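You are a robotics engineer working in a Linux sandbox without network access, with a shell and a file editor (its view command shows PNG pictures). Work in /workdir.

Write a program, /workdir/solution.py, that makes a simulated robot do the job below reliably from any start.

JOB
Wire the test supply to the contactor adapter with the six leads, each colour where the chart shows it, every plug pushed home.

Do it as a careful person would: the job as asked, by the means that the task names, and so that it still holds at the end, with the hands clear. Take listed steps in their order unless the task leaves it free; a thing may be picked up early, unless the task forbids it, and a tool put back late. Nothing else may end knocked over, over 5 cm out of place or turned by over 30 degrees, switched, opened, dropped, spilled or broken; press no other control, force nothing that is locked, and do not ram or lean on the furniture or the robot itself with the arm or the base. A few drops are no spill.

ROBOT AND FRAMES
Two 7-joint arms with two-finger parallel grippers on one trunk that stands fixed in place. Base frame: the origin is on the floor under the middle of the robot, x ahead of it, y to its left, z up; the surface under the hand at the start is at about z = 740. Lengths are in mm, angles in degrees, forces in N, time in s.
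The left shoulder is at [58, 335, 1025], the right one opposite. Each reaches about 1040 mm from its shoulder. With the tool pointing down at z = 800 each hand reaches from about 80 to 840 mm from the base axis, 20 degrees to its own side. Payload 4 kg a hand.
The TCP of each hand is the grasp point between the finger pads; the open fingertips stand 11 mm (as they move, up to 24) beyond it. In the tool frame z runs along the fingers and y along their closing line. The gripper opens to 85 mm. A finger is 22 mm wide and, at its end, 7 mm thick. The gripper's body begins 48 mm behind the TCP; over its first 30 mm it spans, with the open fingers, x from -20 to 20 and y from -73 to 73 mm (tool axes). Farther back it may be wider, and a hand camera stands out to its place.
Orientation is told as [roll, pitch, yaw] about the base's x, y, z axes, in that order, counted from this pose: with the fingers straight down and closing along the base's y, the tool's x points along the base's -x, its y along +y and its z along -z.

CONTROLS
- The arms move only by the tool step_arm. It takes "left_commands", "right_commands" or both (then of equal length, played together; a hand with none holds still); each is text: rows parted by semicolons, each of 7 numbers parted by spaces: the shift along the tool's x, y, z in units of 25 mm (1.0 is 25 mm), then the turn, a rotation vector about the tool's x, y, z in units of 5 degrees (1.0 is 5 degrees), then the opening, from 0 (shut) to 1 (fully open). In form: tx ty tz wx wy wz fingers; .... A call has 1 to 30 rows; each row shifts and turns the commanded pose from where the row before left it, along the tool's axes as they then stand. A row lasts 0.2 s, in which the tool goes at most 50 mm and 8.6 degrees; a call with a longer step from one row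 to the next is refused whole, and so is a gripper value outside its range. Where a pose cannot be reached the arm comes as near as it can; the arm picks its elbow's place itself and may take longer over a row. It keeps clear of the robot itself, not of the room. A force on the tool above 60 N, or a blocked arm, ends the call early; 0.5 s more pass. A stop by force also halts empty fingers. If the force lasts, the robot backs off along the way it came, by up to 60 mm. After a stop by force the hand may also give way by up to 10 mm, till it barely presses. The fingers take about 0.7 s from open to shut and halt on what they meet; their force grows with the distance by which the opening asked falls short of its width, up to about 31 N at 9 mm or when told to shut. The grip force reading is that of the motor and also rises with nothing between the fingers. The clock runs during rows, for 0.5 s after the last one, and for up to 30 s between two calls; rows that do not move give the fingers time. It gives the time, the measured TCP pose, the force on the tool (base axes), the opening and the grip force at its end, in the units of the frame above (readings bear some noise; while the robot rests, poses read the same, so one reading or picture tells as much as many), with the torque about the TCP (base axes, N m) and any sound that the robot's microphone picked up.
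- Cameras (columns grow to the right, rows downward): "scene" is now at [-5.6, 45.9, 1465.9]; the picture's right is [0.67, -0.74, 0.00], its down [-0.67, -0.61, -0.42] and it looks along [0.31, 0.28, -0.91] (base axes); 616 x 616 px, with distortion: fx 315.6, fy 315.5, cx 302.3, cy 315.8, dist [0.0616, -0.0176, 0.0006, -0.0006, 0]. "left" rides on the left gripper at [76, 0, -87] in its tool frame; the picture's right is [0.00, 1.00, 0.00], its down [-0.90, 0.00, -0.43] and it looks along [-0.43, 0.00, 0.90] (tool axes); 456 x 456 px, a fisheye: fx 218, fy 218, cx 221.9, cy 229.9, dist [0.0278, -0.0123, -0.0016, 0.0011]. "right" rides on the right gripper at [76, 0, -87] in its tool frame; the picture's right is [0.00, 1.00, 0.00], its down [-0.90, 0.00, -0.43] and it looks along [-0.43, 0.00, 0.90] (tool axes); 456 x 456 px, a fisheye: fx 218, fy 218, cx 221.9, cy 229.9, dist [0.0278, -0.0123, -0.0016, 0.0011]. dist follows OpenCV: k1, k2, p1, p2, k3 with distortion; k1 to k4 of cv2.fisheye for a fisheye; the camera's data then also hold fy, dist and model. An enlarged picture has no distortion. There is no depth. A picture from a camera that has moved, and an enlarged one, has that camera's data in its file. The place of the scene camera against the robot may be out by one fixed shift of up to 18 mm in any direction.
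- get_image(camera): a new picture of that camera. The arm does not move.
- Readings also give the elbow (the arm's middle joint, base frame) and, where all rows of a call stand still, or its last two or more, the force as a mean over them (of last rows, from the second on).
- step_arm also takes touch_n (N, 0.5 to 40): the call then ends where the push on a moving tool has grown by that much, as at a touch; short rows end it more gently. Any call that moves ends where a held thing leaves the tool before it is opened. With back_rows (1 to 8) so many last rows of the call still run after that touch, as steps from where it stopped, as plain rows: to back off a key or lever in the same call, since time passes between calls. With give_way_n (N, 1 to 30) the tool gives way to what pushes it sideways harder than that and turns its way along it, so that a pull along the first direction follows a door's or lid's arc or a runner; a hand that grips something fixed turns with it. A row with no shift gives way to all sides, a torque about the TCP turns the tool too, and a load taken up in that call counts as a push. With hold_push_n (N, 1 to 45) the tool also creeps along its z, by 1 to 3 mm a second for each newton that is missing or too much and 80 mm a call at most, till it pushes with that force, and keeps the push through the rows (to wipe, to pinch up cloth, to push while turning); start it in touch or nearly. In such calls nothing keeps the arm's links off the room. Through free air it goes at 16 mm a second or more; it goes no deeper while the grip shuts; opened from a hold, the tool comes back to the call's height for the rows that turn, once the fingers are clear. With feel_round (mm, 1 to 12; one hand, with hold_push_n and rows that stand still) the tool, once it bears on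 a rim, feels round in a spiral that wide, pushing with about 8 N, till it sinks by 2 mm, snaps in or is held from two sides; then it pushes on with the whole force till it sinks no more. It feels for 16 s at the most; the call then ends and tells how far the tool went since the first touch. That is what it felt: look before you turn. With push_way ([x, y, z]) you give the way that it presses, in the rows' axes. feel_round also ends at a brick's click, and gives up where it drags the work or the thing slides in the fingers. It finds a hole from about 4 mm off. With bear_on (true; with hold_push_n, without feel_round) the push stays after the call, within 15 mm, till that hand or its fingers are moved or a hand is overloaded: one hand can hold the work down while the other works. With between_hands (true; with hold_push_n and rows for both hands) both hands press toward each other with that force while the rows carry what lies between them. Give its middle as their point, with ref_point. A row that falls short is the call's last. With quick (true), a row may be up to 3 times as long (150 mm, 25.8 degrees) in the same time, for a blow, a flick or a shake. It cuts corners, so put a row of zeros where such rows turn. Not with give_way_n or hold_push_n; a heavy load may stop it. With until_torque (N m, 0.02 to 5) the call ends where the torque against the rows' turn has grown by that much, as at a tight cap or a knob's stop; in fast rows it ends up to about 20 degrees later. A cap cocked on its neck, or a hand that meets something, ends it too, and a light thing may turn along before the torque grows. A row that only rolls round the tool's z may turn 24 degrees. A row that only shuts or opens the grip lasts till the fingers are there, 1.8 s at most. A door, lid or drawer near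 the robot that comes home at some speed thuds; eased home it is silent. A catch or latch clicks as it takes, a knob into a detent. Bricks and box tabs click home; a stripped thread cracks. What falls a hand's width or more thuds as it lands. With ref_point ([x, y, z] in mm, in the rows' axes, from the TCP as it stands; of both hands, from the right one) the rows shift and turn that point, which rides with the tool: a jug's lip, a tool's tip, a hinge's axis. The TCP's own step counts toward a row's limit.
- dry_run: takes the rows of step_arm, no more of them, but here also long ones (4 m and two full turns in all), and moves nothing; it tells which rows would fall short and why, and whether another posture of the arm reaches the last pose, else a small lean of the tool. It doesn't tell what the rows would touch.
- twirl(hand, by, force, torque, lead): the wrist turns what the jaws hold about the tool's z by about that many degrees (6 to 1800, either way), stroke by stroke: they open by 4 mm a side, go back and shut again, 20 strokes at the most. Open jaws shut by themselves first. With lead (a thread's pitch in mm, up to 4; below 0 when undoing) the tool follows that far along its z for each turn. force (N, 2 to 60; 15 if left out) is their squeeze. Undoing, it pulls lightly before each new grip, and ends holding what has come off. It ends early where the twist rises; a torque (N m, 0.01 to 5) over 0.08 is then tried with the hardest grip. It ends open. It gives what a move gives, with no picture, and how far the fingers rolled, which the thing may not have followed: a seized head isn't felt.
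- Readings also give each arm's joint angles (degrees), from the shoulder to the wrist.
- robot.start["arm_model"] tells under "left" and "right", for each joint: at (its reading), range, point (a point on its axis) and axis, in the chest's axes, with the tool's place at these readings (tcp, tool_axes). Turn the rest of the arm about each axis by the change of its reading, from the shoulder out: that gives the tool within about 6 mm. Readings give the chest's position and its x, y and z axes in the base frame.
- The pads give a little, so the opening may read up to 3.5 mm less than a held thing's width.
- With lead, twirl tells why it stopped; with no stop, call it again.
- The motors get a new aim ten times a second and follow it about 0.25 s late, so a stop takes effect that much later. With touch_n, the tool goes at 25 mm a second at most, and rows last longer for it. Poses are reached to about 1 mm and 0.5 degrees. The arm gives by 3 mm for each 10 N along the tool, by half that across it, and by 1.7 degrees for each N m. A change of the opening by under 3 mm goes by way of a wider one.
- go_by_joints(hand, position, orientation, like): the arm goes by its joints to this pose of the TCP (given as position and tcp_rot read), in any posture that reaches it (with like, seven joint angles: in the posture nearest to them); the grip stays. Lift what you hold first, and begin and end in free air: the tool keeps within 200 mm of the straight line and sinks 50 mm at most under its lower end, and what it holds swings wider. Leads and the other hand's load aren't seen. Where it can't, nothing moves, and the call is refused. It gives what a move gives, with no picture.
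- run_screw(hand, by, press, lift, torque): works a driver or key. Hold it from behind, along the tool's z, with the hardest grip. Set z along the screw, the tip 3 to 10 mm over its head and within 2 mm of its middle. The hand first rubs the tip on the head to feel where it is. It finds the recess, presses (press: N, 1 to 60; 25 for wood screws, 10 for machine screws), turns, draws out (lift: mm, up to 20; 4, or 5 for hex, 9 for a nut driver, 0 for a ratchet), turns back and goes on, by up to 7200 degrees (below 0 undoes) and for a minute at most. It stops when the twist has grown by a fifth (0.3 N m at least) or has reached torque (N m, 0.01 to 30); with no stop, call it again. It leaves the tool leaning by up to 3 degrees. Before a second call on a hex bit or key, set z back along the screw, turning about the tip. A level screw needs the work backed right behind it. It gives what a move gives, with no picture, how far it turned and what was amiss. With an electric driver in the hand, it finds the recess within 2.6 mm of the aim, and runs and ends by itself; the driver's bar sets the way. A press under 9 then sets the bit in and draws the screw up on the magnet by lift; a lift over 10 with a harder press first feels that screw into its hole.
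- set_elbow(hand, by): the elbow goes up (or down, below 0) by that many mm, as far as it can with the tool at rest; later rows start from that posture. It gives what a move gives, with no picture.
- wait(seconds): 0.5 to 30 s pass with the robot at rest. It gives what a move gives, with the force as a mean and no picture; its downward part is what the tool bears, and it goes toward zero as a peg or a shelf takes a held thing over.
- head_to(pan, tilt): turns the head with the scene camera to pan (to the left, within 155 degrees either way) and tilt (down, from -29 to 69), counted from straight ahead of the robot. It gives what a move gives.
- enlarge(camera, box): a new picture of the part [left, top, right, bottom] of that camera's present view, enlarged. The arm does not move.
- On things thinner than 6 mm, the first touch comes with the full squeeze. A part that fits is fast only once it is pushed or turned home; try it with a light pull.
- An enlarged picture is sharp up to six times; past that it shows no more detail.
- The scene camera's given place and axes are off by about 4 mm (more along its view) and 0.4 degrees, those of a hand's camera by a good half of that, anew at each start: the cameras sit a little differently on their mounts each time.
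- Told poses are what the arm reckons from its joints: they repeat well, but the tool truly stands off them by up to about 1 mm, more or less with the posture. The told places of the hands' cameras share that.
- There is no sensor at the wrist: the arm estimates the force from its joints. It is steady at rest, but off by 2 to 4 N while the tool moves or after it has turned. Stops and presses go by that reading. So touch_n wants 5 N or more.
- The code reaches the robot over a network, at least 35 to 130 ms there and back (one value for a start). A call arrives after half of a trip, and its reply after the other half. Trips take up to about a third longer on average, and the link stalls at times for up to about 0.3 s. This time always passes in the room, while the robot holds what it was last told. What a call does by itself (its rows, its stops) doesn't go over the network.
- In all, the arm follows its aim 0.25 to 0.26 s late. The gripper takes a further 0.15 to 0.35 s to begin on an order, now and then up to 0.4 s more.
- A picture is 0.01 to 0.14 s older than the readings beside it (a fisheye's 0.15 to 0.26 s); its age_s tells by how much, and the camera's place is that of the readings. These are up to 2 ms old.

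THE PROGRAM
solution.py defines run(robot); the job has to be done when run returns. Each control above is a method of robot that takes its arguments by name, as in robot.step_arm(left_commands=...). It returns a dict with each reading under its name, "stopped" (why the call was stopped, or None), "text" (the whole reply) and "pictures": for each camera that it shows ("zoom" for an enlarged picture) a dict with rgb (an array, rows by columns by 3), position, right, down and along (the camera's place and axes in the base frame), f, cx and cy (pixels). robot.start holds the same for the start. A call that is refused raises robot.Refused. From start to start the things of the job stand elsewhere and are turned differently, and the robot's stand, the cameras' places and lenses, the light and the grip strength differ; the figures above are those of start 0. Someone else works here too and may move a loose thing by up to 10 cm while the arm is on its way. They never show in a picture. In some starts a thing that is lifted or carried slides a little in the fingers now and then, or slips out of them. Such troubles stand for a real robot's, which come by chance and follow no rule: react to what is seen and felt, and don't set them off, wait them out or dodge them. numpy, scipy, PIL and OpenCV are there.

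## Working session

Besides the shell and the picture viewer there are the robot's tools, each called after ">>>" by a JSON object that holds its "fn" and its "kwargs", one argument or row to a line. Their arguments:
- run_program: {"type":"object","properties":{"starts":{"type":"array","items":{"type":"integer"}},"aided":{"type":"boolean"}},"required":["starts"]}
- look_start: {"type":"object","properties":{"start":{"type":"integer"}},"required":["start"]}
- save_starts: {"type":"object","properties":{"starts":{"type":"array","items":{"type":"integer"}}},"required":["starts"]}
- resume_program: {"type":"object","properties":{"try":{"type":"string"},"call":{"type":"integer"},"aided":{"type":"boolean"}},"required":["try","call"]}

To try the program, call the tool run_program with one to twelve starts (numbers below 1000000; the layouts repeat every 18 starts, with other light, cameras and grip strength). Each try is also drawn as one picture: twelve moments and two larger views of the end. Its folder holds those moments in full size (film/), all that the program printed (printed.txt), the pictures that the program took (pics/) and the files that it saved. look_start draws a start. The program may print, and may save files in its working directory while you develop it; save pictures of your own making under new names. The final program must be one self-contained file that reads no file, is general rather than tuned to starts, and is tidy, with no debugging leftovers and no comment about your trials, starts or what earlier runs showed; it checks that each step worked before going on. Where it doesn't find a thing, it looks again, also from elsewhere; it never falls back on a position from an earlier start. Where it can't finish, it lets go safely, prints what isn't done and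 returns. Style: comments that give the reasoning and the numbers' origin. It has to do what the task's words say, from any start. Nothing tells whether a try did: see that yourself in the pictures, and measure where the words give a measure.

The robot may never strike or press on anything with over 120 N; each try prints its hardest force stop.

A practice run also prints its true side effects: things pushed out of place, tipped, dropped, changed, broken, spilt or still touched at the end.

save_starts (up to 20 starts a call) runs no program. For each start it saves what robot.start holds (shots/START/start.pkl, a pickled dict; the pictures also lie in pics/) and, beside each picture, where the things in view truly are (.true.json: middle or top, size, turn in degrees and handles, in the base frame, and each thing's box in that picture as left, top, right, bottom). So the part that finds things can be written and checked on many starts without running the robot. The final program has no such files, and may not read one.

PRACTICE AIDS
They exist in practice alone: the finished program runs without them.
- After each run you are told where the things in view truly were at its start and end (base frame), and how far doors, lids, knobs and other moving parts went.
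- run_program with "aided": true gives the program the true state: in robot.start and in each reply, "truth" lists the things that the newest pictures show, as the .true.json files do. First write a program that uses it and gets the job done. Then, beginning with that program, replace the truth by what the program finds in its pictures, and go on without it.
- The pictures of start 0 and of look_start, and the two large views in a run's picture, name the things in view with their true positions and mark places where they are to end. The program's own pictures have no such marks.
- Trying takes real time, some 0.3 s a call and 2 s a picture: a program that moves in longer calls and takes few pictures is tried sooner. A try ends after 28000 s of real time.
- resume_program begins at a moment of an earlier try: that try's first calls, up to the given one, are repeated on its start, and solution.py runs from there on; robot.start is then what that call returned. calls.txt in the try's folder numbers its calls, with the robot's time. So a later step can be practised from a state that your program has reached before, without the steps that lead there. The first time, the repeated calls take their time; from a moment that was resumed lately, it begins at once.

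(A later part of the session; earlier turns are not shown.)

```bash
cd /workdir && sed -n 1,400p src/p7_job.py
```

```text
# --------------------------------------------------------------------------- the job

BOX = {"left": "supply", "right": "adapter"}
MISHAPS = 10         # so many steps may fail with one lead before it is given up


def attempt(step, *arguments):
    """Run a step; tells whether it worked, and prints why not."""
    try:
        step(*arguments)
    except Trouble as trouble:
        print(f"Setback: {trouble}.")
        return False
    return True


class Job:
    def __init__(self, robot):
        self.body = Body(robot)
        self.bench = self.wiring = self.station = self.stances = self.approaches = None
        self.rests = {}
        self.first_sight = None  # the scene camera's picture of the bare boxes, and the panels in it
        self.surveyed = {}       # hand: its panel as the scene camera last saw it
        self.scene_errors = {}   # hand: how far from that its own camera finds the panel
        self.sighted = set()     # the hands that have measured their panel from close by
        self.filled = set()      # (hand, index) of the sockets that hold a plug
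        self.lying = {}          # colour: its plugs as last seen on the table
        self.in_hand = {}        # hand: its upright plug in the tool frame

    def socket_of(self, hand, colour):
        return hand, self.wiring[hand].index(colour)

    # Looking around

    def survey(self):
        """Find the boxes, read the chart and plan where the hands will work."""
        body = self.body
        view, first_pan = body.lenses["scene"], body.reading["head pan, tilt"][0]
        for pan in (0, 40, -40, None):
            for guess in spot_panels(view)[:2]:
                self.choose_rests(guess.middle)
                self.rest(*HANDS)
                close = body.zoom("scene", guess.middle, 260)
                panels = find_panels(close, guess.middle)
                if panels:
                    self.bench, self.first_sight = Bench(panels), (close, panels)
                    self.surveyed = dict(self.bench.panels)
                    self.wiring = read_chart(body.zoom("scene", self.bench.point(160, 0, 100), 260), self.bench)
                if self.wiring:
                    table = np.array([self.bench.point(back, left, -45)
                                      for back in range(-260, -70, 10) for left in range(-250, 350, 10)])
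                    body.gains = {camera: colour_gains(first, table) for camera, first in body.first_views.items()}
                    self.plan()
                    return
            if pan is not None:
                view = body.look_toward(first_pan + pan)
        raise Trouble("the boxes or the chart were not found")

    def plan(self):
        self.body.room_gap = self.room_gap
        self.choose_rests(self.bench.middle)
        self.approaches = Approaches(self.body.arms, self.bench)
        self.station, self.stances = choose_station(self.body.arms, self.bench, self.approaches.rolls)

    def choose_rests(self, work):
        """At rest a hand is beside the work and so high that it hides nothing from the scene camera."""
        for hand, side in SIDE.items():
            aside = np.clip(side * work[1] + 440, 330, 700)
            place = np.array([420 - 0.35 * (aside - 330), side * aside, 1170])
            # With the camera facing away from the shoulder, the last joint is in the middle of its range.
            self.rests[hand] = pose(place, heading_of(self.body.arms[hand].shoulder - place), 0)

    def follow_boxes(self):
        """With the hands at rest, see whether a box has been shifted: they stand loose."""
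        (before, panels), view = self.first_sight, self.body.zoom("scene", self.bench.middle, 260)
        for hand, panel in zip(HANDS, panels):
            now = follow_panel(before, view, panel, SIDE[hand])
            if now and np.abs(now.sockets - self.surveyed[hand].sockets).max() > 5:
                self.surveyed[hand] = now
                self.bench.panels[hand] = Panel(now.middle + self.scene_errors.get(hand, 0), now.heading)
                self.sighted.discard(hand)
                self.plan()

    def find_lead(self, colour):
        """Look for a lead with the scene camera: where it was last seen, then all over the bench."""
        places = [self.bench.point(-190, left, -45) for left in (-10, -250, 230)]
        if self.lying.get(colour):
            places.insert(0, self.lying[colour][0].middle)
        searches = [(place, TABLE_Z) for place in places] + [(self.bench.middle, SOCKET_Z)]
        searches += [(self.bench.point(back, left, -45), TABLE_Z)
                     for back, left in ((-150, 110), (-150, -130), (-150, 450), (-30, 330), (-30, -300))]
        found = []
        for place, height in searches:
            view = self.body.zoom("scene", place, 170)
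            # Seen at the wrong height, a plug seems to lie inside a box or to float beside it.
            plugs = [plug for plug in find_lying_plugs(view, colour, place, 200, height)
                     if -15 < self.bench.gap(np.array([[*plug.middle, BODY_RADIUS]])) < 2]
            found += [plug for plug in plugs if not any(known.covers(plug.middle) for known in found)]
            if len(plugs) == 2 or len(found) >= 2:
                return plugs if len(plugs) == 2 else found[:2]
        if not found:
            self.body.look_toward(heading_of(self.bench.middle))
            raise Trouble(f"the {colour} lead was not found")
        return found

    # Getting about

    def is_at(self, hand, goal):
        return np.abs(change_between(self.body.aim[hand], goal)).max() < 4

    def room_gap(self, hand, balls):
        """The gap between an arm's balls and the things on the bench, or a lead that hangs from the other."""
        gap, other = self.bench.gap(balls, self.filled), OTHER[hand]
        if list(self.body.holds) == [other] and self.is_at(other, self.stances[other].holding[self.body.holds[other]]):
            gap = np.minimum(gap, gap_between(balls, rod(self.station - 30 * UP, self.station + 240 * UP, 20, 10)))
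        return gap

    def rest(self, *hands):
        """Take empty hands up and out of the way."""
        body = self.body
        for hand in sorted(hands, key=lambda h: -body.aim[h][2]):
            if body.aim[hand][2] < 900:      # among plugs and cables
                self.get_clear(hand)
            for tries in itertools.count():
                if self.is_at(hand, self.rests[hand]):
                    break
                try:
                    body.reach(hand, self.rests[hand], stray=np.inf if tries else STRAY)
                except NoWay:
                    if tries == 4:
                        raise
                    self.withdraw(hand, 80, [UP] if tries > 1 and body.aim[hand][2] < 1100 else None)

    def get_clear(self, hand):
        """Take an empty hand out from among the cables, feeling for a snag.

        A cable that has fallen over a knuckle wedges behind it when the hand rises.  It slides off
        when it pulls across the hand: so the hand stays low, stands upright and goes back and aside,
        farther than a loop reaches (140 mm), before it rises.
        """
        body, bench = self.body, self.bench
        if bench.local(body.aim[hand][:3])[0] < bench.local(self.station)[0] + 55:     # not over the boxes
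            self.withdraw(hand, 70, touch_n=6)
            return
        self.withdraw(hand, 32, [k * UP - level(body.aim[hand][3]) for k in (0.15, 1.2)], touch_n=8)
        start = body.aim[hand]
        front = start[:3] - np.clip(bench.local(start[:3])[0] + 110, 60, 90) * bench.axes[0]
        for side, least_tilt in ((1, 0), (0.3, -16), (1 if body.holds else -1, 0), (0, 40)):
            aside = 85 * side * SIDE[hand] * bench.axes[1]
            tilt = min(range(least_tilt, 41, 8), key=lambda t: t / 16 + body.arms[hand].easiest(
                pose(front + aside + 50 * UP, start[3], t), self.approaches.rolls[hand])[0])    # as the reach allows
            goals = [pose(front + share * aside + up * UP, start[3], tilt) for up in (0, 25, 50) for share in (1, 0.6)]
            rising = [UP + aside / 200, UP + aside / 200 - 0.4 * bench.axes[0], UP - 0.5 * bench.axes[0]]
            if self.take_freest(hand, goals, touch_n=6) and self.withdraw(hand, 110, rising, touch_n=6):
                return
            body.glide({hand: start}, touch_n=8)
        self.withdraw(hand, 150, [UP])       # pulled straight up, a plug comes out before its box is dragged

    def take_freest(self, hand, goals, **options):
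        """Move a hand straight to the first of some goals, unless the way to another is freer."""
        body = self.body
        gaps = [body.room_gap(hand, hand_balls(tcp_of(goal), tool_axes(goal))) for goal in goals]
        costs = [body.cost_of([{hand: goal}]) + k / 2 + max(0, min(25, max(gaps) - 10) - gaps[k])
                 for k, goal in enumerate(goals)]
        return body.glide({hand: goals[np.argmin(costs)]}, 0.6, **options)

    def withdraw(self, hand, distance, ways=None, **options):
        """Move a hand back from where it is, by the first of some ways unless another is freer."""
        body = self.body
        back, out = -tool_axes(body.aim[hand])[:, 2], unit(self.rests[hand][:3] + UP - body.aim[hand][:3])
        ways = ways or (back + UP, UP, out + UP, out, out * [1, 1, 0.01])
        # Near the shoulder a leaning hand folds the elbow to its stop, so it may also stand up.
        return self.take_freest(hand, [shifted(body.aim[hand], distance * unit(way)) * [1, 1, 1, 1, lean]
                                       for way in ways for lean in (1, 1 - distance / 160)], **options)

    def travel(self, hand, goal, then, roll=0):
        """Bring an empty hand to a pose; by way of a place above it if there is no direct way."""
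        body = self.body
        try:
            body.reach(hand, goal, then, roll)
        except NoWay:
            halfway = change_between(goal, self.rests[hand]) / 2
            vias = [goal + halfway * [1, 1, 1, 0, 1], shifted(goal, 120 * UP), goal + halfway, self.rests[hand]]
            costs = [next(body.ways_to(hand, via, [goal, *then], roll))[0] for via in vias]
            body.reach(hand, vias[np.argmin(costs)], [goal, *then] if min(costs) < STRAIN_LIMIT else (), roll)
            body.reach(hand, goal, then, roll)

    def carry(self, *moves):
        """Straight moves of both hands while they hold the lead, feeling for a snag."""
        body = self.body
        for done, goals in enumerate(moves):
            starts = dict(body.aim)
            try:
                body.prepare(*moves[done:])
                if not body.glide(goals, ease=0.5, touch_n=10):
                    body.glide(starts, touch_n=10)
                    raise Trouble("the lead snagged between the hands")
            except NoWay:        # then one after the other, first the hand whose move slackens the lead
                for hand in sorted(goals, key=lambda h: np.linalg.norm((goals[h] - body.aim[OTHER[h]])[:3])):
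                    body.reach(hand, goals[hand], (), self.approaches.rolls[hand], stray=50)

    def levelling(self):
        """The moves that bring the hands abreast.  If one is over the other, it first draws the cable away
        from the lower hand, over whose knuckles it would fall as it slackens."""
        body, stances = self.body, self.stances
        low, high = sorted(HANDS, key=lambda hand: body.aim[hand][2])
        moves = [{low: stances[low].dodging, high: stances[high].leading[body.holds[high]]},
                 {hand: stances[hand].abreast for hand in HANDS}]
        return moves if self.is_under(low) else moves[1:]

    def is_under(self, hand):
        return self.body.aim[hand][2] < self.body.aim[OTHER[hand]][2] - 170

    # Poses at the sockets

    def over_socket(self, hand, colour, up, back=0.0, tilt=TILT):
        """The pose that holds an upright plug's tip `up` over its socket."""
        socket, panel = self.socket_of(hand, colour), self.bench.panels[hand]
        heading = panel.heading + self.approaches.best(socket, self.filled)[1]
        return pose(panel.sockets[socket[1]] + (GRIP_AT + up) * UP - back * level(heading), heading, tilt)

    def spread(self, hand, colour):
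        """Over the boxes, above the cables that are in, and clear of the other arm at its socket.

        As far as the arm's reach allows, the plug leans toward the chart, so that the cable falls
        that way and leaves the sockets in front free.
        """
        arms, rolls, other = self.body.arms, self.approaches.rolls, OTHER[hand]
        over = {h: self.over_socket(h, colour, 125, 35) for h in HANDS}
        missing = max(0, 210 - np.linalg.norm(over["left"][:3] - over["right"][:3]))
        place = over[hand][:3] + SIDE[hand] * missing / 2 * self.bench.axes[1]
        at_socket = arms[other].easiest(self.over_socket(other, colour, 0), rolls[other])[1]

        def cost(option):
            strain, balls = arms[hand].easiest(option, rolls[hand])
            return (strain + max(0, 70 - gap_between(balls, at_socket)) / 10
                    + (option[4] + abs(option[3] - over[hand][3]) / 2) / 10)

        return min((pose(place, over[hand][3] + swing, tilt)
                    for swing in range(-30, 31, 10) for tilt in (15, 22, 29, 36)), key=cost)

    # Taking up a lead

    def draw_free(self, hand):
        """Raise a flat plug straight up and lower it again till the other lies on the table.

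        Two leads may lie hooked like links of a chain.  The other lead then drops off where this one
        hangs, which is over its own loop and so well clear of the boxes.
        """
        body = self.body
        body.nudge(hand, 130 * UP, 1.0, ease=0.5)
        # At 500 mm the free plug is 130 mm over the table, higher than a hooked loop stands up.
        tops = [pose((*body.aim[hand][:2], TABLE_Z + up), body.aim[hand][3], 0) for up in range(500, 280, -30)]
        top = next((p for p in tops if body.cost_of([{hand: p}]) < STRAIN_LIMIT / 2), None)
        if top is not None:
            self.draw(hand, top)
            body.glide({hand: tops[-1]}, 2.0, ease=0.5)

    def lift_off(self, hand, spot):
        """Bring a flat plug over the station.  The hand turns round while the other plug lies at its spot
        on the table, where it cannot swing, and then raises it from as straight above as the arm can come."""
        body, roll, holding = self.body, self.approaches.rolls[hand], self.stances[hand].holding[FLAT]
        nearly_taut = shifted(holding, (TABLE_Z - 14 - self.station[2]) * UP)
        for share in np.linspace(1, 0, 11):
            start = shifted(nearly_taut, share * (spot - self.station) * [1, 1, 0])
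            top = shifted(start, 90 * UP)
            if (max(body.arms[hand].easiest(p, roll)[0] for p in (start, top)) < 3
                    and next(body.ways_to(hand, start, [top], roll, 70))[0] < STRAIN_LIMIT):
                break
        body.reach(hand, start, [top], roll, stray=70)
        self.draw(hand, top)
        body.prepare({hand: holding})
        body.glide({hand: holding}, 3.2, ease=1)

    def choose_plug(self, plugs, hands):
        """The hand and plug for the easiest pick, with its pose."""
        options = []
        for hand, plug in itertools.product(hands, plugs):
            arm = self.body.arms[hand]
            own_side = SIDE[hand] * (plug.middle - self.station) @ self.bench.axes[1]
            for grip, gap in lying_grips(plug, self.bench, self.filled):
                strain = max(arm.easiest(p)[0] for p in (grip, shifted(grip, 130 * UP)))
                options.append((strain + 12 * plug.clutter.mean() + (max(0, 16 - gap) / 4) ** 2
                                + abs(grip[4]) / 24 - own_side / 150, gap, hand, plug, grip))
        _, gap, *choice = min(options, key=lambda option: option[0])
        if gap < -4:
            raise Trouble("there is no room for the hand beside the plugs")
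        return choice

    def pick_up(self, colour):
        """Take a lead off the table by one plug and let the other hang at the station."""
        body = self.body
        self.lying[colour] = self.find_lead(colour)
        hand, plug, grip = self.choose_plug(self.lying[colour], HANDS)
        body.opening[hand] = AJAR
        # The lead may be moved meanwhile, so the hand looks twice on its way down.
        for height, reach in ((130, 140), (45, 75)):
            self.travel(hand, shifted(grip, height * UP), [grip])
            plugs = find_lying_plugs(body.zoom(hand, plug.middle, reach), colour, plug.middle, reach,
                                     TABLE_Z if plug.middle[2] < SOCKET_Z else SOCKET_Z)
            if height == 45:
                plugs = [p for p in plugs if p.covers(plug.middle) and p.axis @ plug.axis > 0.9]
            if not plugs:
                raise Trouble(f"the {colour} plug is not where it was seen")
            _, plug, grip = self.choose_plug(plugs, [hand])
        body.count_from_here(hand)
        body.glide({hand: shifted(grip, 16 * UP)}, 0.4)
        if not body.glide({hand: grip}, 0.8, touch_n=8) and body.pose(hand)[2] > grip[2] + 3.5:
            body.nudge(hand, -3.5 * UP)          # bearing on it, the opening fingers wipe it aside
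            body.set_fingers(hand, 48)
            raise Trouble(f"the fingers met something beside the {colour} plug")
        body.grip(hand, FLAT)
        self.draw_free(hand)
        self.lift_off(hand, plug.middle + HANGING[FLAT][1] * plug.axis)

    def grip_seated(self, hand, colour, higher=0.0):
        """Take hold of a plug in its socket.  Others may hide it, so the fingers tell whether it is there."""
        body = self.body
        body.opening[hand] = AJAR
        grip = self.over_socket(hand, colour, higher - PIN)
        self.travel(hand, self.over_socket(hand, colour, 70, 70), [grip], self.approaches.rolls[hand])
        body.glide({hand: self.over_socket(hand, colour, 25, 30)}, 0.8, rest=1)
        body.count_from_here(hand)
        body.glide({hand: grip}, 1.0)
        try:
            self.grip_in_socket(hand)
        except EmptyHand:
            self.filled.discard(self.socket_of(hand, colour))
            raise

    def grip_in_socket(self, hand):
        """Shut on a plug that cannot give way, and go where it draws the hand: a side load jams the pin."""
        before = self.body.pose(hand)
        self.body.grip(hand, UPRIGHT)
        self.body.nudge(hand, (self.body.pose(hand) - before)[:3] * [1.2, 1.2, 0])

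    def pull_out(self, hand, colour):
        """Take a seated plug out again, so that its partner can hang at the station."""
        body = self.body
        for holder in list(body.holds):
            self.draw(holder, self.spread(holder, colour))
        self.rest(hand)
        self.grip_seated(hand, colour)
        self.filled.discard(self.socket_of(hand, colour))
        body.nudge(hand, 50 * UP, 1.2, rest=2)
        self.sight_held(hand, colour, fresh=True)
        self.draw(hand, self.spread(hand, colour) if len(body.holds) == 2 else self.over_socket(hand, colour, 90, 35))

    def draw(self, hand, goal):
        """Move a hand with a lead at 25 mm/s, feeling for a snag.  So slowly, a lying plug also
        stands up and leaves the table without a swing."""
        body, start = self.body, self.body.aim[hand][:3]
        if not body.glide({hand: goal}, min(5.0, np.linalg.norm(goal[:3] - start) / 25), touch_n=7):
            back = start - body.aim[hand][:3]
            body.nudge(hand, back * 30 / max(30, np.linalg.norm(back)), 0.6)
            self.put_down()
            raise Trouble("the lead snagged")

    def raise_lead(self, hand):
        """Bring the only hand that holds the lead to where the free plug hangs at the station."""
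        body, goal = self.body, self.stances[hand].holding[self.body.holds[hand]]
        if self.is_at(hand, goal):
            return
        self.rest(OTHER[hand])
        # By way of a higher place, since the free plug may lie among the seated ones.
        roll = self.approaches.rolls[hand]
        high = next((p for p in (shifted(goal, up * UP) for up in (50, 35, 20))
                     if body.arms[hand].easiest(p, roll)[0] < 3), goal)
        try:
            body.prepare({hand: high}, {hand: goal})
        except NoWay:
            body.reach(hand, high, [goal], roll, stray=70)
        self.draw(hand, high)
        body.glide({hand: goal}, 2.2, ease=1)

    def put_down(self):
        """Lay the lead on the table in front of the boxes and let go."""
        body, bench = self.body, self.bench
        *lower, hand = sorted(body.holds, key=lambda h: body.aim[h][2])
        for other in lower:
            body.let_go(other)
        above, aside = self.stances[hand].abreast, np.zeros(3)
        try:
            self.rest(OTHER[hand])
            if bench.local(body.aim[hand][:3])[0] > bench.local(self.station)[0] + 20:
                # From over the boxes, where the lead's other end may be fast, it goes low and gently.
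                body.glide({hand: shifted(above, -70 * UP)}, touch_n=7)
            else:
                # A cable lowered in a heap keeps its kinks, so it is drawn out toward the box's outer end.
                body.reach(hand, above, stray=60)
                aside = np.clip(230 * SIDE[hand] - bench.local(above[:3])[1], -170, 170) * bench.axes[1]
        finally:             # even from the wrong place, the lead is lowered rather than dropped
            if hand in body.holds:
                low = shifted(body.aim[hand], (TABLE_Z + 45 - body.aim[hand][2]) * UP)
                self.take_freest(hand, [shifted(low, share * aside) for share in (1, 0.5, 0)], touch_n=8)
                body.let_go(hand, 40)

    # Taking a plug out of the air

    def sight_hanging(self, hand, colour, expected, reach):
```

```bash
cd /workdir && sed -n 400,725p src/p7_job.py; cat src/p8_run.py; sed -n 285,316p src/p2_body.py
```

```text
    def sight_hanging(self, hand, colour, expected, reach):
        """Where to grip the hanging plug, or None."""
        for wider in (reach, 85):
            middle = expected + (BODY_MIDDLE - GRIP_AT) * UP
            plug, merit = find_hanging_plug(self.body.zoom(hand, middle, wider + 32), colour, middle, wider)
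            if merit > 0.39 and np.linalg.norm(plug.middle - self.station) < 90:     # the seated ones are farther
                return plug.at(GRIP_AT)
        return None

    def sight_held(self, hand, colour, fresh=False):
        """The plug in a hand as its camera sees it now, and that picture."""
        tcp, axes = self.body.tool(hand)
        if fresh:
            self.in_hand[hand] = Plug(GRIP + (BODY_MIDDLE - GRIP_AT) * UP @ axes, UP @ axes)
        expected = Plug(tcp + axes @ self.in_hand[hand].middle, axes @ (self.in_hand[hand].axis * [1, 0, 1]))
        view = self.body.zoom(hand, expected.at(24), 47)
        plug, merit = find_held_plug(view, colour, expected)
        # One picture gives the lean toward the camera only to about 3 degrees, so it is averaged.
        plug = Plug(plug.middle, plug.axis + expected.axis * (not fresh)) if merit > 0.33 else expected
        self.in_hand[hand] = Plug((plug.middle - tcp) @ axes, plug.axis @ axes)
        return plug, view

    def check_grip(self, hand, colour, leeway=1.0):
        """An upright plug must sit well in the pads and stand out far enough to go home."""
        plug, axes = self.in_hand[hand], tool_axes(pose((0, 0, 0), 0, TILT))
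        ahead, _, above = axes @ (plug.at(GRIP_AT) - GRIP) / leeway
        if not (-9.5 < ahead < 7 and -6 < above < 5 and abs(Plug(GRIP, axes @ plug.axis).lean(0)) < 12 * leeway):
            self.body.holds[hand] = ASKEW
            raise Trouble(f"the {colour} plug sits askew in the {hand} hand")

    def close_in(self, hand, colour, tilt):
        """Bring a hand's open fingers round the plug that hangs in front of, or between, them."""
        body, stance, seen = self.body, self.stances[hand], []
        lookouts = [p for p in (stance.watching, stance.waiting) if not self.is_at(hand, p)]
        for _ in range(9):
            expected = np.mean(seen[-3:], 0) if seen else self.station
            place = self.sight_hanging(hand, colour, expected, 25 if seen else 40)
            if place is None:
                if not lookouts:
                    raise Trouble(f"the free {colour} plug does not hang at the station")
                body.opening[hand], seen = FULL_OPEN, []         # a finger may hide it
                body.glide({hand: lookouts.pop(0)}, 1.0, rest=3)
                continue
            if seen and np.linalg.norm(place - body.pose(hand)[:3]) < 3.5:
                break
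            seen.append(place)           # a swinging plug is awaited in the middle of its swing
            body.count_from_here(hand)
            body.glide({hand: pose(np.mean(seen[-3:], 0), stance.catching[3], tilt)}, 0.6, ease=0.5, rest=1)

    def catch(self, hand, colour):
        """Take the hanging plug.  If a kink in its cable makes it lean, it is taken a second time with
        the hand leaning to match."""
        body, tilt = self.body, TILT
        for again in (False, True):
            self.close_in(hand, colour, tilt)
            body.grip(hand, UPRIGHT)
            place, heading = body.aim[hand][:3], body.aim[hand][3]
            lean = self.sight_held(hand, colour, fresh=True)[0].lean(heading)
            if again or abs(lean) < 9:
                break
            body.let_go(hand, 48)
            # Under 32 degrees the hand's back would push the cable along ahead of it.
            tilt = next((t for t in np.linspace(max(32, TILT - 0.8 * lean), TILT, 5)
                         if body.cost_of([{hand: pose(place, heading, t)}]) < STRAIN_LIMIT), TILT)
        self.check_grip(hand, colour)

    def catch_free_plug(self, colour):
        body, rolls = self.body, self.approaches.rolls
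        (holder,) = body.holds
        hand, stance = OTHER[holder], self.stances[OTHER[holder]]
        self.raise_lead(holder)
        if body.arms[holder].strain(body.joints(holder))[0] > STRAIN_LIMIT / 2:
            # Once both hands hold the lead, an arm can no longer swing wide to change its posture.
            attempt(body.reach, holder, body.aim[holder], [self.stances[holder].abreast], rolls[holder], np.inf)
        body.set_fingers(hand, 55)
        self.travel(hand, stance.waiting, [stance.watching, stance.catching], rolls[hand])
        body.glide({hand: stance.watching}, 0.6)
        self.catch(hand, colour)

    def take_anew(self, hand, colour):
        """Let a hand's plug hang from the other hand, and take it again upright."""
        body, stances, other = self.body, self.stances, OTHER[hand]
        moves = [] if self.is_under(hand) else self.levelling()
        # A flat plug lies across the hand: its cable end has to come under the other hand.
        low = stances[hand].catching
        self.carry(*moves, {other: stances[other].holding[body.holds[other]],
                            hand: shifted(low, -14 * (body.holds[hand] == FLAT) * level(low[3]))})
        body.let_go(hand, 48)
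        self.catch(hand, colour)

    # Plugging in

    def sight_panel(self, hand):
        """Correct a panel's place with its hand's camera."""
        panel = self.bench.panels[hand]
        free = 6 - sum(owner == hand for owner, _ in self.filled)
        # With few sockets free the search stays under half their spacing, lest one be taken for the next.
        panel, rings = fit_panel(self.body.zoom(hand, panel.middle, 95), panel, 34 if free == 6 else 19)
        if rings >= 0.5 * free:
            self.bench.panels[hand] = panel
            self.scene_errors.setdefault(hand, panel.middle - self.surveyed[hand].middle)
            self.sighted.add(hand)
        elif free == 6:
            raise Trouble(f"the {BOX[hand]}'s sockets are not where they were seen")

    def line_up(self, hand, colour):
        """Bring the plug upright with its tip 4 mm over the socket; gives the tip's height, and
        whether any socket showed where it should."""
        body, index = self.body, self.socket_of(hand, colour)[1]
        for look in range(4):
            plug, view = self.sight_held(hand, colour)
            self.check_grip(hand, colour, 1.25)      # a new grip is far more work here than at the station
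            panel, rings = fit_panel(view, self.bench.panels[hand], 3)
            if look and rings > 0.6:
                self.bench.panels[hand] = panel
            goal = body.pose(hand)
            lean = plug.lean(goal[3])
            if abs(lean) > 4:            # a picture gives the lean to about 2.5 degrees
                goal[4] = np.clip(goal[4] + lean, TILT - 8, TILT + 8)
            tip = tcp_of(goal) + tool_axes(goal) @ self.in_hand[hand].at(0)
            miss = self.bench.panels[hand].sockets[index] + 4 * UP - tip
            goal = shifted(goal, miss)
            body.count_from_here(hand)
            body.glide({hand: goal}, 0.2 + np.linalg.norm(miss) / 70, rest=1)
            if np.linalg.norm(miss) < 2:
                break
        return 4 + body.pose(hand)[2] - goal[2], rings > 0.6

    def press(self, hand, depth):
        """Tell the hand to go down, then take the load off.

        The leaning hand gives by 0.55 mm for each newton, so going 10 mm too far presses with 18 N.
        """
        body = self.body
        slack = body.aim[hand][2] - body.pose(hand)[2]
        body.nudge(hand, -depth * UP, depth / 20)
        body.nudge(hand, (body.pose(hand)[2] + slack - body.aim[hand][2]) * UP)

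    def find_hole(self, hand, colour):
        """Get the pin a few mm into its socket; gives the hand's height with the tip on the rim."""
        body = self.body
        for _ in range(3):
            height, in_place = self.line_up(hand, colour)
            rim = body.pose(hand)[2] - height
            self.press(hand, height + 6)         # the first 8 mm take 3 N; a pin that missed stays on the rim
            if rim - body.pose(hand)[2] < 2.8:
                body.play({hand: np.zeros((3, 6))}, hold_push_n=14, feel_round=4,
                          push_way=(-UP @ body.told[hand][1]).tolist())
                body.count_from_here(hand)
                body.check_holds()
            if rim - body.pose(hand)[2] >= 2.8:
                return rim
            body.nudge(hand, 10 * UP, rest=1)
            if not in_place:
                break
        else:
            body.holds[hand] = ASKEW
        self.sighted.discard(hand)
        raise Trouble(f"the {colour} plug did not enter the {BOX[hand]}")

    def plug_in(self, hand, colour):
        body, before = self.body, self.body.snapped

        def home():
            return body.snapped > before

        try:
            rim = self.find_hole(hand, colour)
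            for again in range(4):
                if again and not home():
                    # A plug held askew stops short; set free, it stands up straight in its socket.
                    body.let_go(hand)
                    self.grip_in_socket(hand)
                if not home():       # the last 6 mm take 10 N
                    self.press(hand, np.clip(PIN - rim + body.pose(hand)[2], 0, PIN) + 10 + again)
            if not home():
                body.holds[hand] = ASKEW
                raise Trouble(f"the {colour} plug did not snap home in the {BOX[hand]}")
        except Trouble:
            if hand in body.holds:
                body.nudge(hand, 40 * UP, 1.0)
            elif home():
                self.filled.add(self.socket_of(hand, colour))
            raise
        self.filled.add(self.socket_of(hand, colour))
        self.leave_plug(hand)

    def leave_plug(self, hand):
        self.body.let_go(hand)
        self.rest(hand)

    def carry_over(self, colour):
        """Take both upright plugs from the station to over the boxes."""
        moves = self.levelling() if any(map(self.is_under, HANDS)) else []
        self.carry(*moves, {hand: self.spread(hand, colour) for hand in HANDS})

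    def connect(self, hand, colour):
        """From over the boxes, seat a hand's plug and take the hand away."""
        if hand not in self.sighted:
            self.sight_panel(hand)
        near = {hand: self.over_socket(hand, colour, 35)}
        self.body.prepare(near, {hand: self.over_socket(hand, colour, -PIN)})
        self.body.glide(near, ease=0.5)
        self.plug_in(hand, colour)

    # The whole job

    def next_step(self, colour):
        """Whatever brings a lead nearer to its sockets from the state that it is in."""
        body = self.body
        seated = [hand for hand in HANDS if self.socket_of(hand, colour) in self.filled]
        unready = [hand for hand, how in body.holds.items() if how != UPRIGHT]
        if not body.holds:
            self.rest(*HANDS)
            self.follow_boxes()
        if seated and body.holds and not unready:
            self.connect(OTHER[seated[0]], colour)
        elif seated:
            self.pull_out(seated[0], colour)
        elif not body.holds:
            self.pick_up(colour)
        elif len(body.holds) == 1:
            self.catch_free_plug(colour)
        elif unready:
            self.take_anew(min(unready, key=lambda hand: body.aim[hand][2]), colour)
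        else:
            self.carry_over(colour)
            self.connect("right", colour)

    def step_back(self):
        """Give up one hold on the lead.  It is laid down only if that is the last, since that kinks it."""
        holds = self.body.holds
        if len(holds) == 1:
            self.put_down()
        else:
            self.leave_plug(max(holds, key=lambda hand: (self.is_under(hand), holds[hand] != UPRIGHT)))

    def is_wired(self, colour):
        return all(self.socket_of(hand, colour) in self.filled for hand in HANDS)

    def wire(self, colour):
        """Take one lead from wherever it is to both its sockets; it ends with empty hands."""
        body, mishaps, stuck = self.body, 0, 0
        for _ in range(5 * MISHAPS):
            if self.is_wired(colour) or mishaps == MISHAPS:
                break
            holds = dict(body.holds)
            # A step that has failed twice without changing anything will not work from here.
            worked = attempt(self.step_back) if stuck >= 2 and holds else attempt(self.next_step, colour)
            mishaps += not worked
            stuck = 0 if worked or holds != body.holds else stuck + 1
        if body.holds and not attempt(self.put_down):
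            for hand in list(body.holds):
                body.let_go(hand)

    def measure_rises(self, camera, rises):
        """Add to each plug's list how far above the others in its box a camera sees it."""
        if camera in HANDS:
            self.travel(camera, self.stances[camera].overlooking, (), self.approaches.rolls[camera])
        panels = self.bench.panels if camera in HANDS else self.surveyed
        view = self.body.zoom(camera, np.mean([panel.middle for panel in panels.values()], 0) + 25 * UP, 150)
        for hand, panel in panels.items():
            seen = {index: plug_rise(view, self.wiring[hand][index], panel.sockets[index])
                    for owner, index in rises if owner == hand}
            for index, rise in seen.items():
                rises[hand, index].append(rise - np.median([0, *filter(np.isfinite, seen.values())]))

    def inspect(self):
        """Look at the seated plugs and press the doubtful ones again; gives the sockets where that failed.

        A picture gives a rise to about 1 mm unless something hides the plug, and reaching in among
        the cables is a risk in itself.  So a plug that was heard to snap home is doubted only if all
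        views speak against it, or, while a pop is unexplained, most of those that show it.
        """
        body, rises = self.body, {socket: [] for socket in self.filled}

        def doubtful(socket):
            shown = list(filter(np.isfinite, rises[socket])) or [np.inf]
            return np.median(shown) > 2 if body.snapped < len(self.filled) else min(shown) > 4

        if attempt(self.rest, *HANDS):
            attempt(self.follow_boxes)
        self.measure_rises("scene", rises)
        for hand in HANDS:
            if body.snapped < len(self.filled) or any(map(doubtful, rises)):
                attempt(self.measure_rises, hand, rises)
                attempt(self.rest, hand)
        return {socket for socket in sorted(rises, key=lambda s: -np.clip(rises[s], 0, 9).sum())
                if doubtful(socket) and not attempt(self.push_home, *socket)}

    def push_home(self, hand, index):
        """Press a plug once more, held so high that its whole pin could still go in."""
        body, before = self.body, self.body.snapped
        try:
            self.grip_seated(hand, self.wiring[hand][index], 5)
            for _ in range(4):
                height = body.pose(hand)[2]
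                self.press(hand, 12)
                if body.snapped > before or height - body.pose(hand)[2] < 1.5:
                    break
                body.let_go(hand)
                self.grip_in_socket(hand)
        finally:
            self.leave_plug(hand)

    def wire_all(self):
        """Wire the leads, and inspect them after any pop and at the end; gives the sockets that are
        not in order."""
        body, failures = self.body, dict.fromkeys(self.approaches.order(self.wiring), 0)

        def to_do():
            return [colour for colour, count in failures.items() if count < 3 and not self.is_wired(colour)]

        for _ in range(8):
            body.snapped = len(self.filled)
            while to_do() and body.snapped >= len(self.filled):
                colour = min(to_do(), key=failures.get)
                self.wire(colour)
                failures[colour] += not self.is_wired(colour)
            failed = self.inspect()
            if not (failed or to_do() or body.snapped < len(self.filled)):
                break
        attempt(self.rest, *HANDS)
        return sorted(failed | set(itertools.product(HANDS, range(6))) - self.filled)


def run(robot):
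    job = Job(robot)
    if not attempt(job.survey):
        print("Not done: no lead is wired.")
        return
    faults = job.wire_all()
    for hand, index in faults:
        print(f"Not done: the {job.wiring[hand][index]} plug is not known to be home in the {BOX[hand]}.")
    if not faults:
        print("All twelve plugs snapped home and stand where the chart shows them.")
    # Pictures

    def lens(self, camera):
        """The camera's whole view where it now stands (its picture is an old one)."""
        lens = self.lenses[camera]
        if camera in HANDS:
            (tcp, axes), (place, spin) = self.tool(camera), self.mounts[camera]
            lens.place, lens.axes = tcp + axes @ place, axes @ spin
        return lens

    def look_toward(self, pan):
        """Turn the head and take a wide picture."""
        self.note(self.robot.head_to(pan=float(pan), tilt=58.0))
        self.lenses["scene"] = View(self.listen(self.robot.get_image(camera="scene"))["pictures"]["scene"])
        return self.lenses["scene"]

    def zoom(self, camera, point, reach):
        """An enlarged picture of what lies within `reach` of a point."""
        lens = self.lens(camera)
        ray = unit(point - lens.place)
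        side = unit(np.cross(lens.axes[:, 1], ray))
        rim = lens.pixels(point + reach * np.array([side, -side, np.cross(ray, side), -np.cross(ray, side)]))
        size = lens.rgb.shape[0]
        half = np.clip(np.ptp(rim, axis=0).max() / 2, 0.08 * size, 0.35 * size)
        middle = np.clip((rim.min(0) + rim.max(0)) / 2, half, size - half)
        box = np.round([*(middle - half), *(middle + half)]).astype(int).tolist()
        view = View(self.listen(self.robot.enlarge(camera=camera, box=box))["pictures"]["zoom"], self.gains[camera])
        if camera in HANDS:
            view.place += self.tool(camera)[1] @ self.mount_errors[camera]
        return view
```

```bash
cd /workdir && ls dev | tr '\n' ' '; sed -n 31,54p src/p2_body.py; cat dev/draw.py; grep -l find_lying_plugs dev/*.py; nproc; cat runs/047_start729553/pics/112_zoom.json; cat runs/047_start729553/pics/000_left.json
```

```text
a1.py a10.py a11.py a12.py a13.py a14.py a15.py a16.py a17.py a18.py a19.py a2.py a20.py a21.py a22.py a23.py a3.py a4.py a5.py a6.py a7.py a8.py a9.py b1.py b10.py b11.py b12.py b13.py b14.py b2.py b3.py b4.py b5.py b6.py b7.py b8.py b9.py c34.py draw.py e1.py e10.py e11.py e12.py e13.py e14.py e15.py e16.py e17.py e18.py e2.py e3.py e4.py e5.py e6.py e7.py e8.py e9.py ed.py ends.py ends2.py ends3.py env.py few.py full.py kin0.py lib0.py lib1.py mk.sh mock.py mocks.sh mockslip.py model0.py mont.py mq.sh pics.py spy.py st.sh stress.py tr.sh which.py x1.py x2.py x2head.py x3.py x4.py x5.py x6.py x7.py x8.py x9.py class Body:
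    """The robot: keeps its last readings, the pose that each hand was told to take, and what it holds."""

    def __init__(self, robot):
        self.robot, self.reading = robot, robot.start
        chest = np.array(robot.start["chest position"])
        self.arms = {hand: Arm(robot.start["arm_model"][hand], chest) for hand in HANDS}
        self.opening = {hand: min(FULL_OPEN, self.width(hand)) for hand in HANDS}
        self.holds = {}          # hand: how it holds a plug
        self.snapped = 0         # plugs home by ear: each snaps into its seat and pops out of it
        self.room_gap = lambda hand, balls: (balls[..., 2] - balls[..., 3] - TABLE_Z).min(-1)
        self.aim, self.told, self.mounts, self.mount_errors = {}, {}, {}, {}
        self.first_views, self.lenses, self.gains = {}, {}, {}
        for camera in ("scene", *HANDS):
            picture = robot.start["pictures"].get(camera) or robot.get_image(camera=camera)["pictures"][camera]
            self.first_views[camera], self.lenses[camera], self.gains[camera] = View(picture), View(picture), 1.0
        for hand in HANDS:
            self.count_from_here(hand)
            lens, (tcp, axes) = self.lenses[hand], self.tool(hand)
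            self.mounts[hand] = ((lens.place - tcp) @ axes, axes.T @ lens.axes)
            self.mount_errors[hand] = mount_error(lens, tcp, axes)

    # Readings

def draw(view,plugs=(),pts=(),gamma=.75,up=1):
    im=(255*(view.rgb/255)**gamma).astype(np.uint8)[...,::-1].copy()
    if up!=1: im=cv2.resize(im,None,fx=up,fy=up,interpolation=cv2.INTER_CUBIC)
    P=[p.outline(view.place)[0] for p in plugs]+[p.at([0.]) for p in plugs]+[np.reshape(p,(-1,3)) for p in pts]
    for q in P:
        for u in view.pixels(q): cv2.circle(im,tuple(np.round(((u+.5)*up-.5)*16).astype(int)),18,(0,255,255),-1,cv2.LINE_AA,4)
    return im
def toolof(p,h=None):
    h=h or p['cam']; st=p['state']
    return np.array(st[h+'_position']),Rotation.from_euler('xyz',st[h+'_tcp_rot'],degrees=True).as_matrix()@FINGERS_DOWN
def hview(p,start):
    v=View(p); h=p['cam']
    if h in HANDS: st=shot(start); v.place+=toolof(p)[1]@mount_error(View(st['pictures'][h]),*toolof({'state':st},h))
    return v
def crop(v,pl,r=40,size=520):
    u=v.pixels(pl.middle); k=size/(2*r*v.scale_at(pl.middle)); im=draw(v,[pl],up=k); return cv2.getRectSubPix(im,(size//2,size),tuple(u*k))
dev/a11.py
dev/a14.py
dev/a7.py
dev/b7.py
dev/b8.py
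dev/b9.py
dev/full.py
dev/mock.py
dev/stress.py
2
{"position": [541.3, 162.7, 897.7], "right": [-0.0004, -1.0, 0.0], "down": [-0.9027, 0.0003, 0.4303], "along": [-0.4303, 0.0001, -0.9027], "f": 477.2, "cx": 224.7, "cy": 219.2, "age_s": 0.233}{"position": [422.5, 218.5, 1142.3], "right": [-0.0002, 1.0, 0.0005], "down": [0.903, 0.0, 0.4298], "along": [0.4298, 0.0006, -0.903], "f": 218.0, "cx": 221.9, "cy": 229.9, "fy": 218.0, "dist": [0.0278, -0.0123, -0.0016, 0.0011], "model": "fisheye", "age_s": 0.241}
```

```bash
cd /workdir && cat dev/full.py dev/spy.py; cat dev/b9.py; cat dev/mont.py; sed -n 1,64p src/p0_head.py; sed -n 99,112p src/p6_plan.py
```

```text
_run=run
def run(robot):
    global print
    import builtins,traceback
    spy=Spy(robot,False); globals()['SPY']=spy
    def say(*a,**k):
        if 'file' in k: return builtins.print(*a,**k)
        builtins.print(f'#{spy.n}',*a); builtins.print('>>>',*a,file=spy.f,flush=True)
    print=say
    def logged(name,show):
        f=globals()[name]
        def g(*a,**k):
            r=f(*a,**k)
            with np.printoptions(precision=2,suppress=True): spy.say('      '+name+' '+show(r,*a),False)
            return r
        globals()[name]=g
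    def tru(c,p):
        T=[np.array(t['centre']) for t in spy.plugs(c)]
        return f' off {min((p.at(29)-t for t in T),key=np.linalg.norm).round(1)}' if T else ''
    logged('find_hanging_plug',lambda r,v,c,e,reach:f'{c} {r[0].middle.round(1)} ax {r[0].axis} merit {r[1]:.2f} vs expected {(r[0].middle-e).round(1)}'+tru(c,r[0]))
    logged('find_held_plug',lambda r,v,c,e:f'{c} {r[0].middle.round(1)} ax {r[0].axis} merit {r[1]:.2f} vs expected {(r[0].middle-e.middle).round(1)}'+tru(c,r[0]))
    logged('find_lying_plugs',lambda r,v,c,*a:c+' '+'; '.join(f'{p.middle.round(1)} hd {heading_of(p.axis):.0f} cl {p.clutter}'+tru(c,p) for p in r))
    logged('fit_panel',lambda r,v,p,reach:f'{r[0].middle.round(1)} hd {r[0].heading:.1f} rings {r[1]:.1f} moved {(r[0].middle-p.middle).round(1)}')
    logged('follow_panel',lambda r,a,b,p,s:f'{s} '+('None' if r is None else f'{(r.middle-p.middle).round(1)} {r.heading-p.heading:.0f}'))
    logged('plug_rise',lambda r,v,c,s:f'{c} {r:.1f}')
    _wire=Job.wire
    def wire(s,c):
        spy.say(f'===== {c}',False); _wire(s,c); spy.save()
    Job.wire=wire
    try: MAIN(spy)
    except Exception: print(traceback.format_exc()[-1500:])
    finally: spy.save()
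def MAIN(robot):
    _run(robot)
import pickle,time,sys
class Spy:
    """development only: logs calls and pictures"""
    def __init__(s,robot,verbose=True):
        s.r=robot; s.start=robot.start; s.Refused=robot.Refused; s.log=[]; s.t0=time.time(); s.last=robot.start; s.truth=robot.start.get('truth'); s.f=open('trace.txt','w'); s.n=0; s.verbose=verbose
    def __getattr__(s,name):
        def call(**kw):
            fr=sys._getframe(1); tags=[]
            while fr and len(tags)<2:
                if fr.f_code.co_name not in('play','glide','zoom','snap','<genexpr>','<listcomp>','call'): tags.append(fr.f_code.co_name)
                fr=fr.f_back
            s.n+=1
            try: r=getattr(s.r,name)(**kw)
            except s.Refused as e:
                s.n-=1; s.say(f'   REFUSED {name} {tags} { {k:np.round(v).tolist() if isinstance(v,list) else str(v)[:50] for k,v in kw.items()} } {e}',False); raise
            s.truth=r.get('truth',s.truth)
            line=f"#{s.n} [{time.time()-s.t0:.0f}|{r.get('time',s.last['time'])}] {name[:5]} {'<'.join(tags)}"
            if 'left_position' in r:
                s.last=r
                for h in('left','right'):
                    if h+'_commands' in kw or kw.get('hand')==h:
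                        line+=f" | {h[0]} {r[h+'_position']} {np.round(r[h+'_tcp_rot'][1:]).astype(int).tolist()} F{r[h+'_force']} w{r[h+'_gripper_width']} q{np.round(r[h+'_joint angles']).astype(int).tolist()}".replace(', ',',')
                known=('time','left_','right_','chest','head','left joints allow','right joints allow')
                line+=''.join(' !! '+l[:160] for l in r['text'].split('\n') if not l.startswith(known))
            for c,p in r.get('pictures',{}).items():
                p=dict(p); p.update(tag=tags[0],cam=kw.get('camera'),truth=r.get('truth'),state={k:v for k,v in s.last.items() if k not in('pictures','text','truth','arm_model')}); line+=f' pic{len(s.log)}'
                p['png']=cv2.imencode('.png',p.pop('rgb'))[1]; s.log.append(p)
            s.say(line,s.verbose); return r
        return call
    def say(s,line,show=True):
        print(line,file=s.f,flush=True)
        if show: print(line)
    def plugs(s,name): return [t for t in s.truth or [] if t['name']==name+' plug']
    def tr(s,name): s.say('     '+str([(t['centre'],t.get('tilt')) for t in s.plugs(name)]),s.verbose)
    def save(s): pickle.dump(s.log,open('log.pkl','wb'))
exec(open('dev/b1.py').read())
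r='037_start0'
class R: start=shot(0)
b=Body(R); print(b.mount_errors)
g=gains_of(r)['left']
rng=np.random.default_rng(0)
for n in (339,352,365):
    v=View(pic(f'runs/{r}/pics/{n:03d}_zoom.png'),g)
    place,spin=b.mounts['left']; axes=v.axes@spin.T; v.place+=axes@b.mount_errors['left']
    for near in ([438.98, 421.82, 746.5 ],[439.12, 425.19, 746.5 ],[456.33, 439.01, 746.5 ]):
        P=find_lying_plugs(v,'green',np.array(near),75)
        print(n,[(q.middle,round(heading_of(q.axis)),q.covers(np.array(near))) for q in P])
import sys,pickle,cv2,numpy as np,glob
def mont(ims,cols=4,size=456,out='tmp/a.png',labels=None):
    t=[]
    for k,i in enumerate(ims):
        f=size/max(i.shape[:2]); i=cv2.resize(i,None,fx=f,fy=f,interpolation=cv2.INTER_AREA)
        o=np.zeros((size,size,3),np.uint8); o[:min(size,i.shape[0]),:min(size,i.shape[1])]=i[:size,:size]
        cv2.putText(o,str(labels[k]) if labels else str(k),(4,16),0,0.5,(0,255,255),1,cv2.LINE_AA); t.append(o)
    while len(t)%cols: t.append(np.zeros_like(t[0]))
    cv2.imwrite(out,np.vstack([np.hstack(t[i:i+cols]) for i in range(0,len(t),cols)]))
class Pic(dict):
    def __missing__(s,k):
        if k!='rgb': raise KeyError(k)
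        return cv2.imdecode(s['png'],1)
def log(n,start='*'): return [Pic(p) for p in pickle.load(open(sorted(glob.glob('runs/%03d_start%s/log.pkl'%(n,start)))[0],'rb'))]
if __name__=='__main__':
    a=sys.argv[1].split('_')
    L=log(int(a[0]),*a[1:])
    idx=eval(sys.argv[2]) if len(sys.argv)>2 and sys.argv[2] else range(len(L))
    if isinstance(idx,str): idx=[i for i,p in enumerate(L) if idx in p['tag']]
    mont([L[i]['rgb'][...,::-1].copy() for i in idx],int(sys.argv[3]) if len(sys.argv)>3 else 4,int(sys.argv[4]) if len(sys.argv)>4 else 456,labels=[f"{i} {L[i]['tag']} {L[i].get('cam','')}" for i in idx])
"""Wire the test supply to the contactor adapter with six banana leads.

The plugs lie flat and the sockets face up, so each lead is handled like this:
one hand lifts it by a plug until the other plug hangs pin down, the second hand
takes that plug out of the air, the hands swap heights and the first hand takes
its own plug anew in the same way.  Both plugs are then upright and in hand, and
each is steered into its socket with that hand's camera and pushed home.

Lengths are in mm, angles in degrees and forces in N unless a name says otherwise.
"""
import functools
import itertools

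import cv2
import numpy as np
from scipy import ndimage, optimize
from scipy.spatial.transform import Rotation

HANDS = ("left", "right")
OTHER = {"left": "right", "right": "left"}
SIDE = {"left": 1, "right": -1}
UP = np.array([0.0, 0.0, 1.0])
TABLE_Z = 740.0


class Trouble(Exception):
    """A step did not work; the message says which."""


class NoWay(Trouble):
    """A move was not begun, since the arm has no free way to its goal."""


class EmptyHand(Trouble):
    """The fingers shut farther than a plug lets them."""


def unit(v):
    v = np.asarray(v, float)
    return v / np.linalg.norm(v, axis=-1, keepdims=True)


def level(heading):
    """The level unit vector with this heading."""
    a = np.radians(heading)
    return np.stack([np.cos(a), np.sin(a), np.zeros_like(a)], -1)


def heading_of(v):
    return np.degrees(np.arctan2(v[1], v[0]))


def wrapped(angle):
    return (angle + 180.0) % 360.0 - 180.0


def turn(axis, radians):
    """Rotation matrices about one axis, for one angle or an array of them."""
    x, y, z = axis
    k = np.array([[0, -z, y], [z, 0, -x], [-y, x, 0]], float)
    a = np.asarray(radians, float)[..., None, None]
    return np.eye(3) + np.sin(a) * k + (1 - np.cos(a)) * (k @ k)


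def lying_grips(plug, bench, filled):
    """Poses that take a lying plug from above, each with the gap that the hand then has to the things
    around.  The camera is over the pin, so that the cable leaves by the hand's free side."""
    # The finger on a crowded side keeps close to the plug: 3.5 of its 5 mm of play may go.
    middle = plug.middle - 3.5 * np.tanh(4 * np.diff(plug.clutter)) * np.cross(UP, plug.axis)
    for tilt in (0, -12, -24, -36, 15, 30):
        # The pads' lowest corner passes the plug's axis by 4.5 mm, 2 mm clear of the table.
        lowest = (PAD_END - GRIP[2]) * np.cos(np.radians(tilt)) + PAD_HALF * abs(np.sin(np.radians(tilt)))
        grip = pose(middle + (lowest - 4.5) * UP, heading_of(plug.axis), tilt)
        balls = hand_balls(tcp_of(grip), tool_axes(grip))
        balls[:, 2] = np.maximum(balls[:, 2], middle[2] + balls[:, 3] + 12)   # what it lies on is no obstacle
        yield grip, bench.gap(balls, filled)
```

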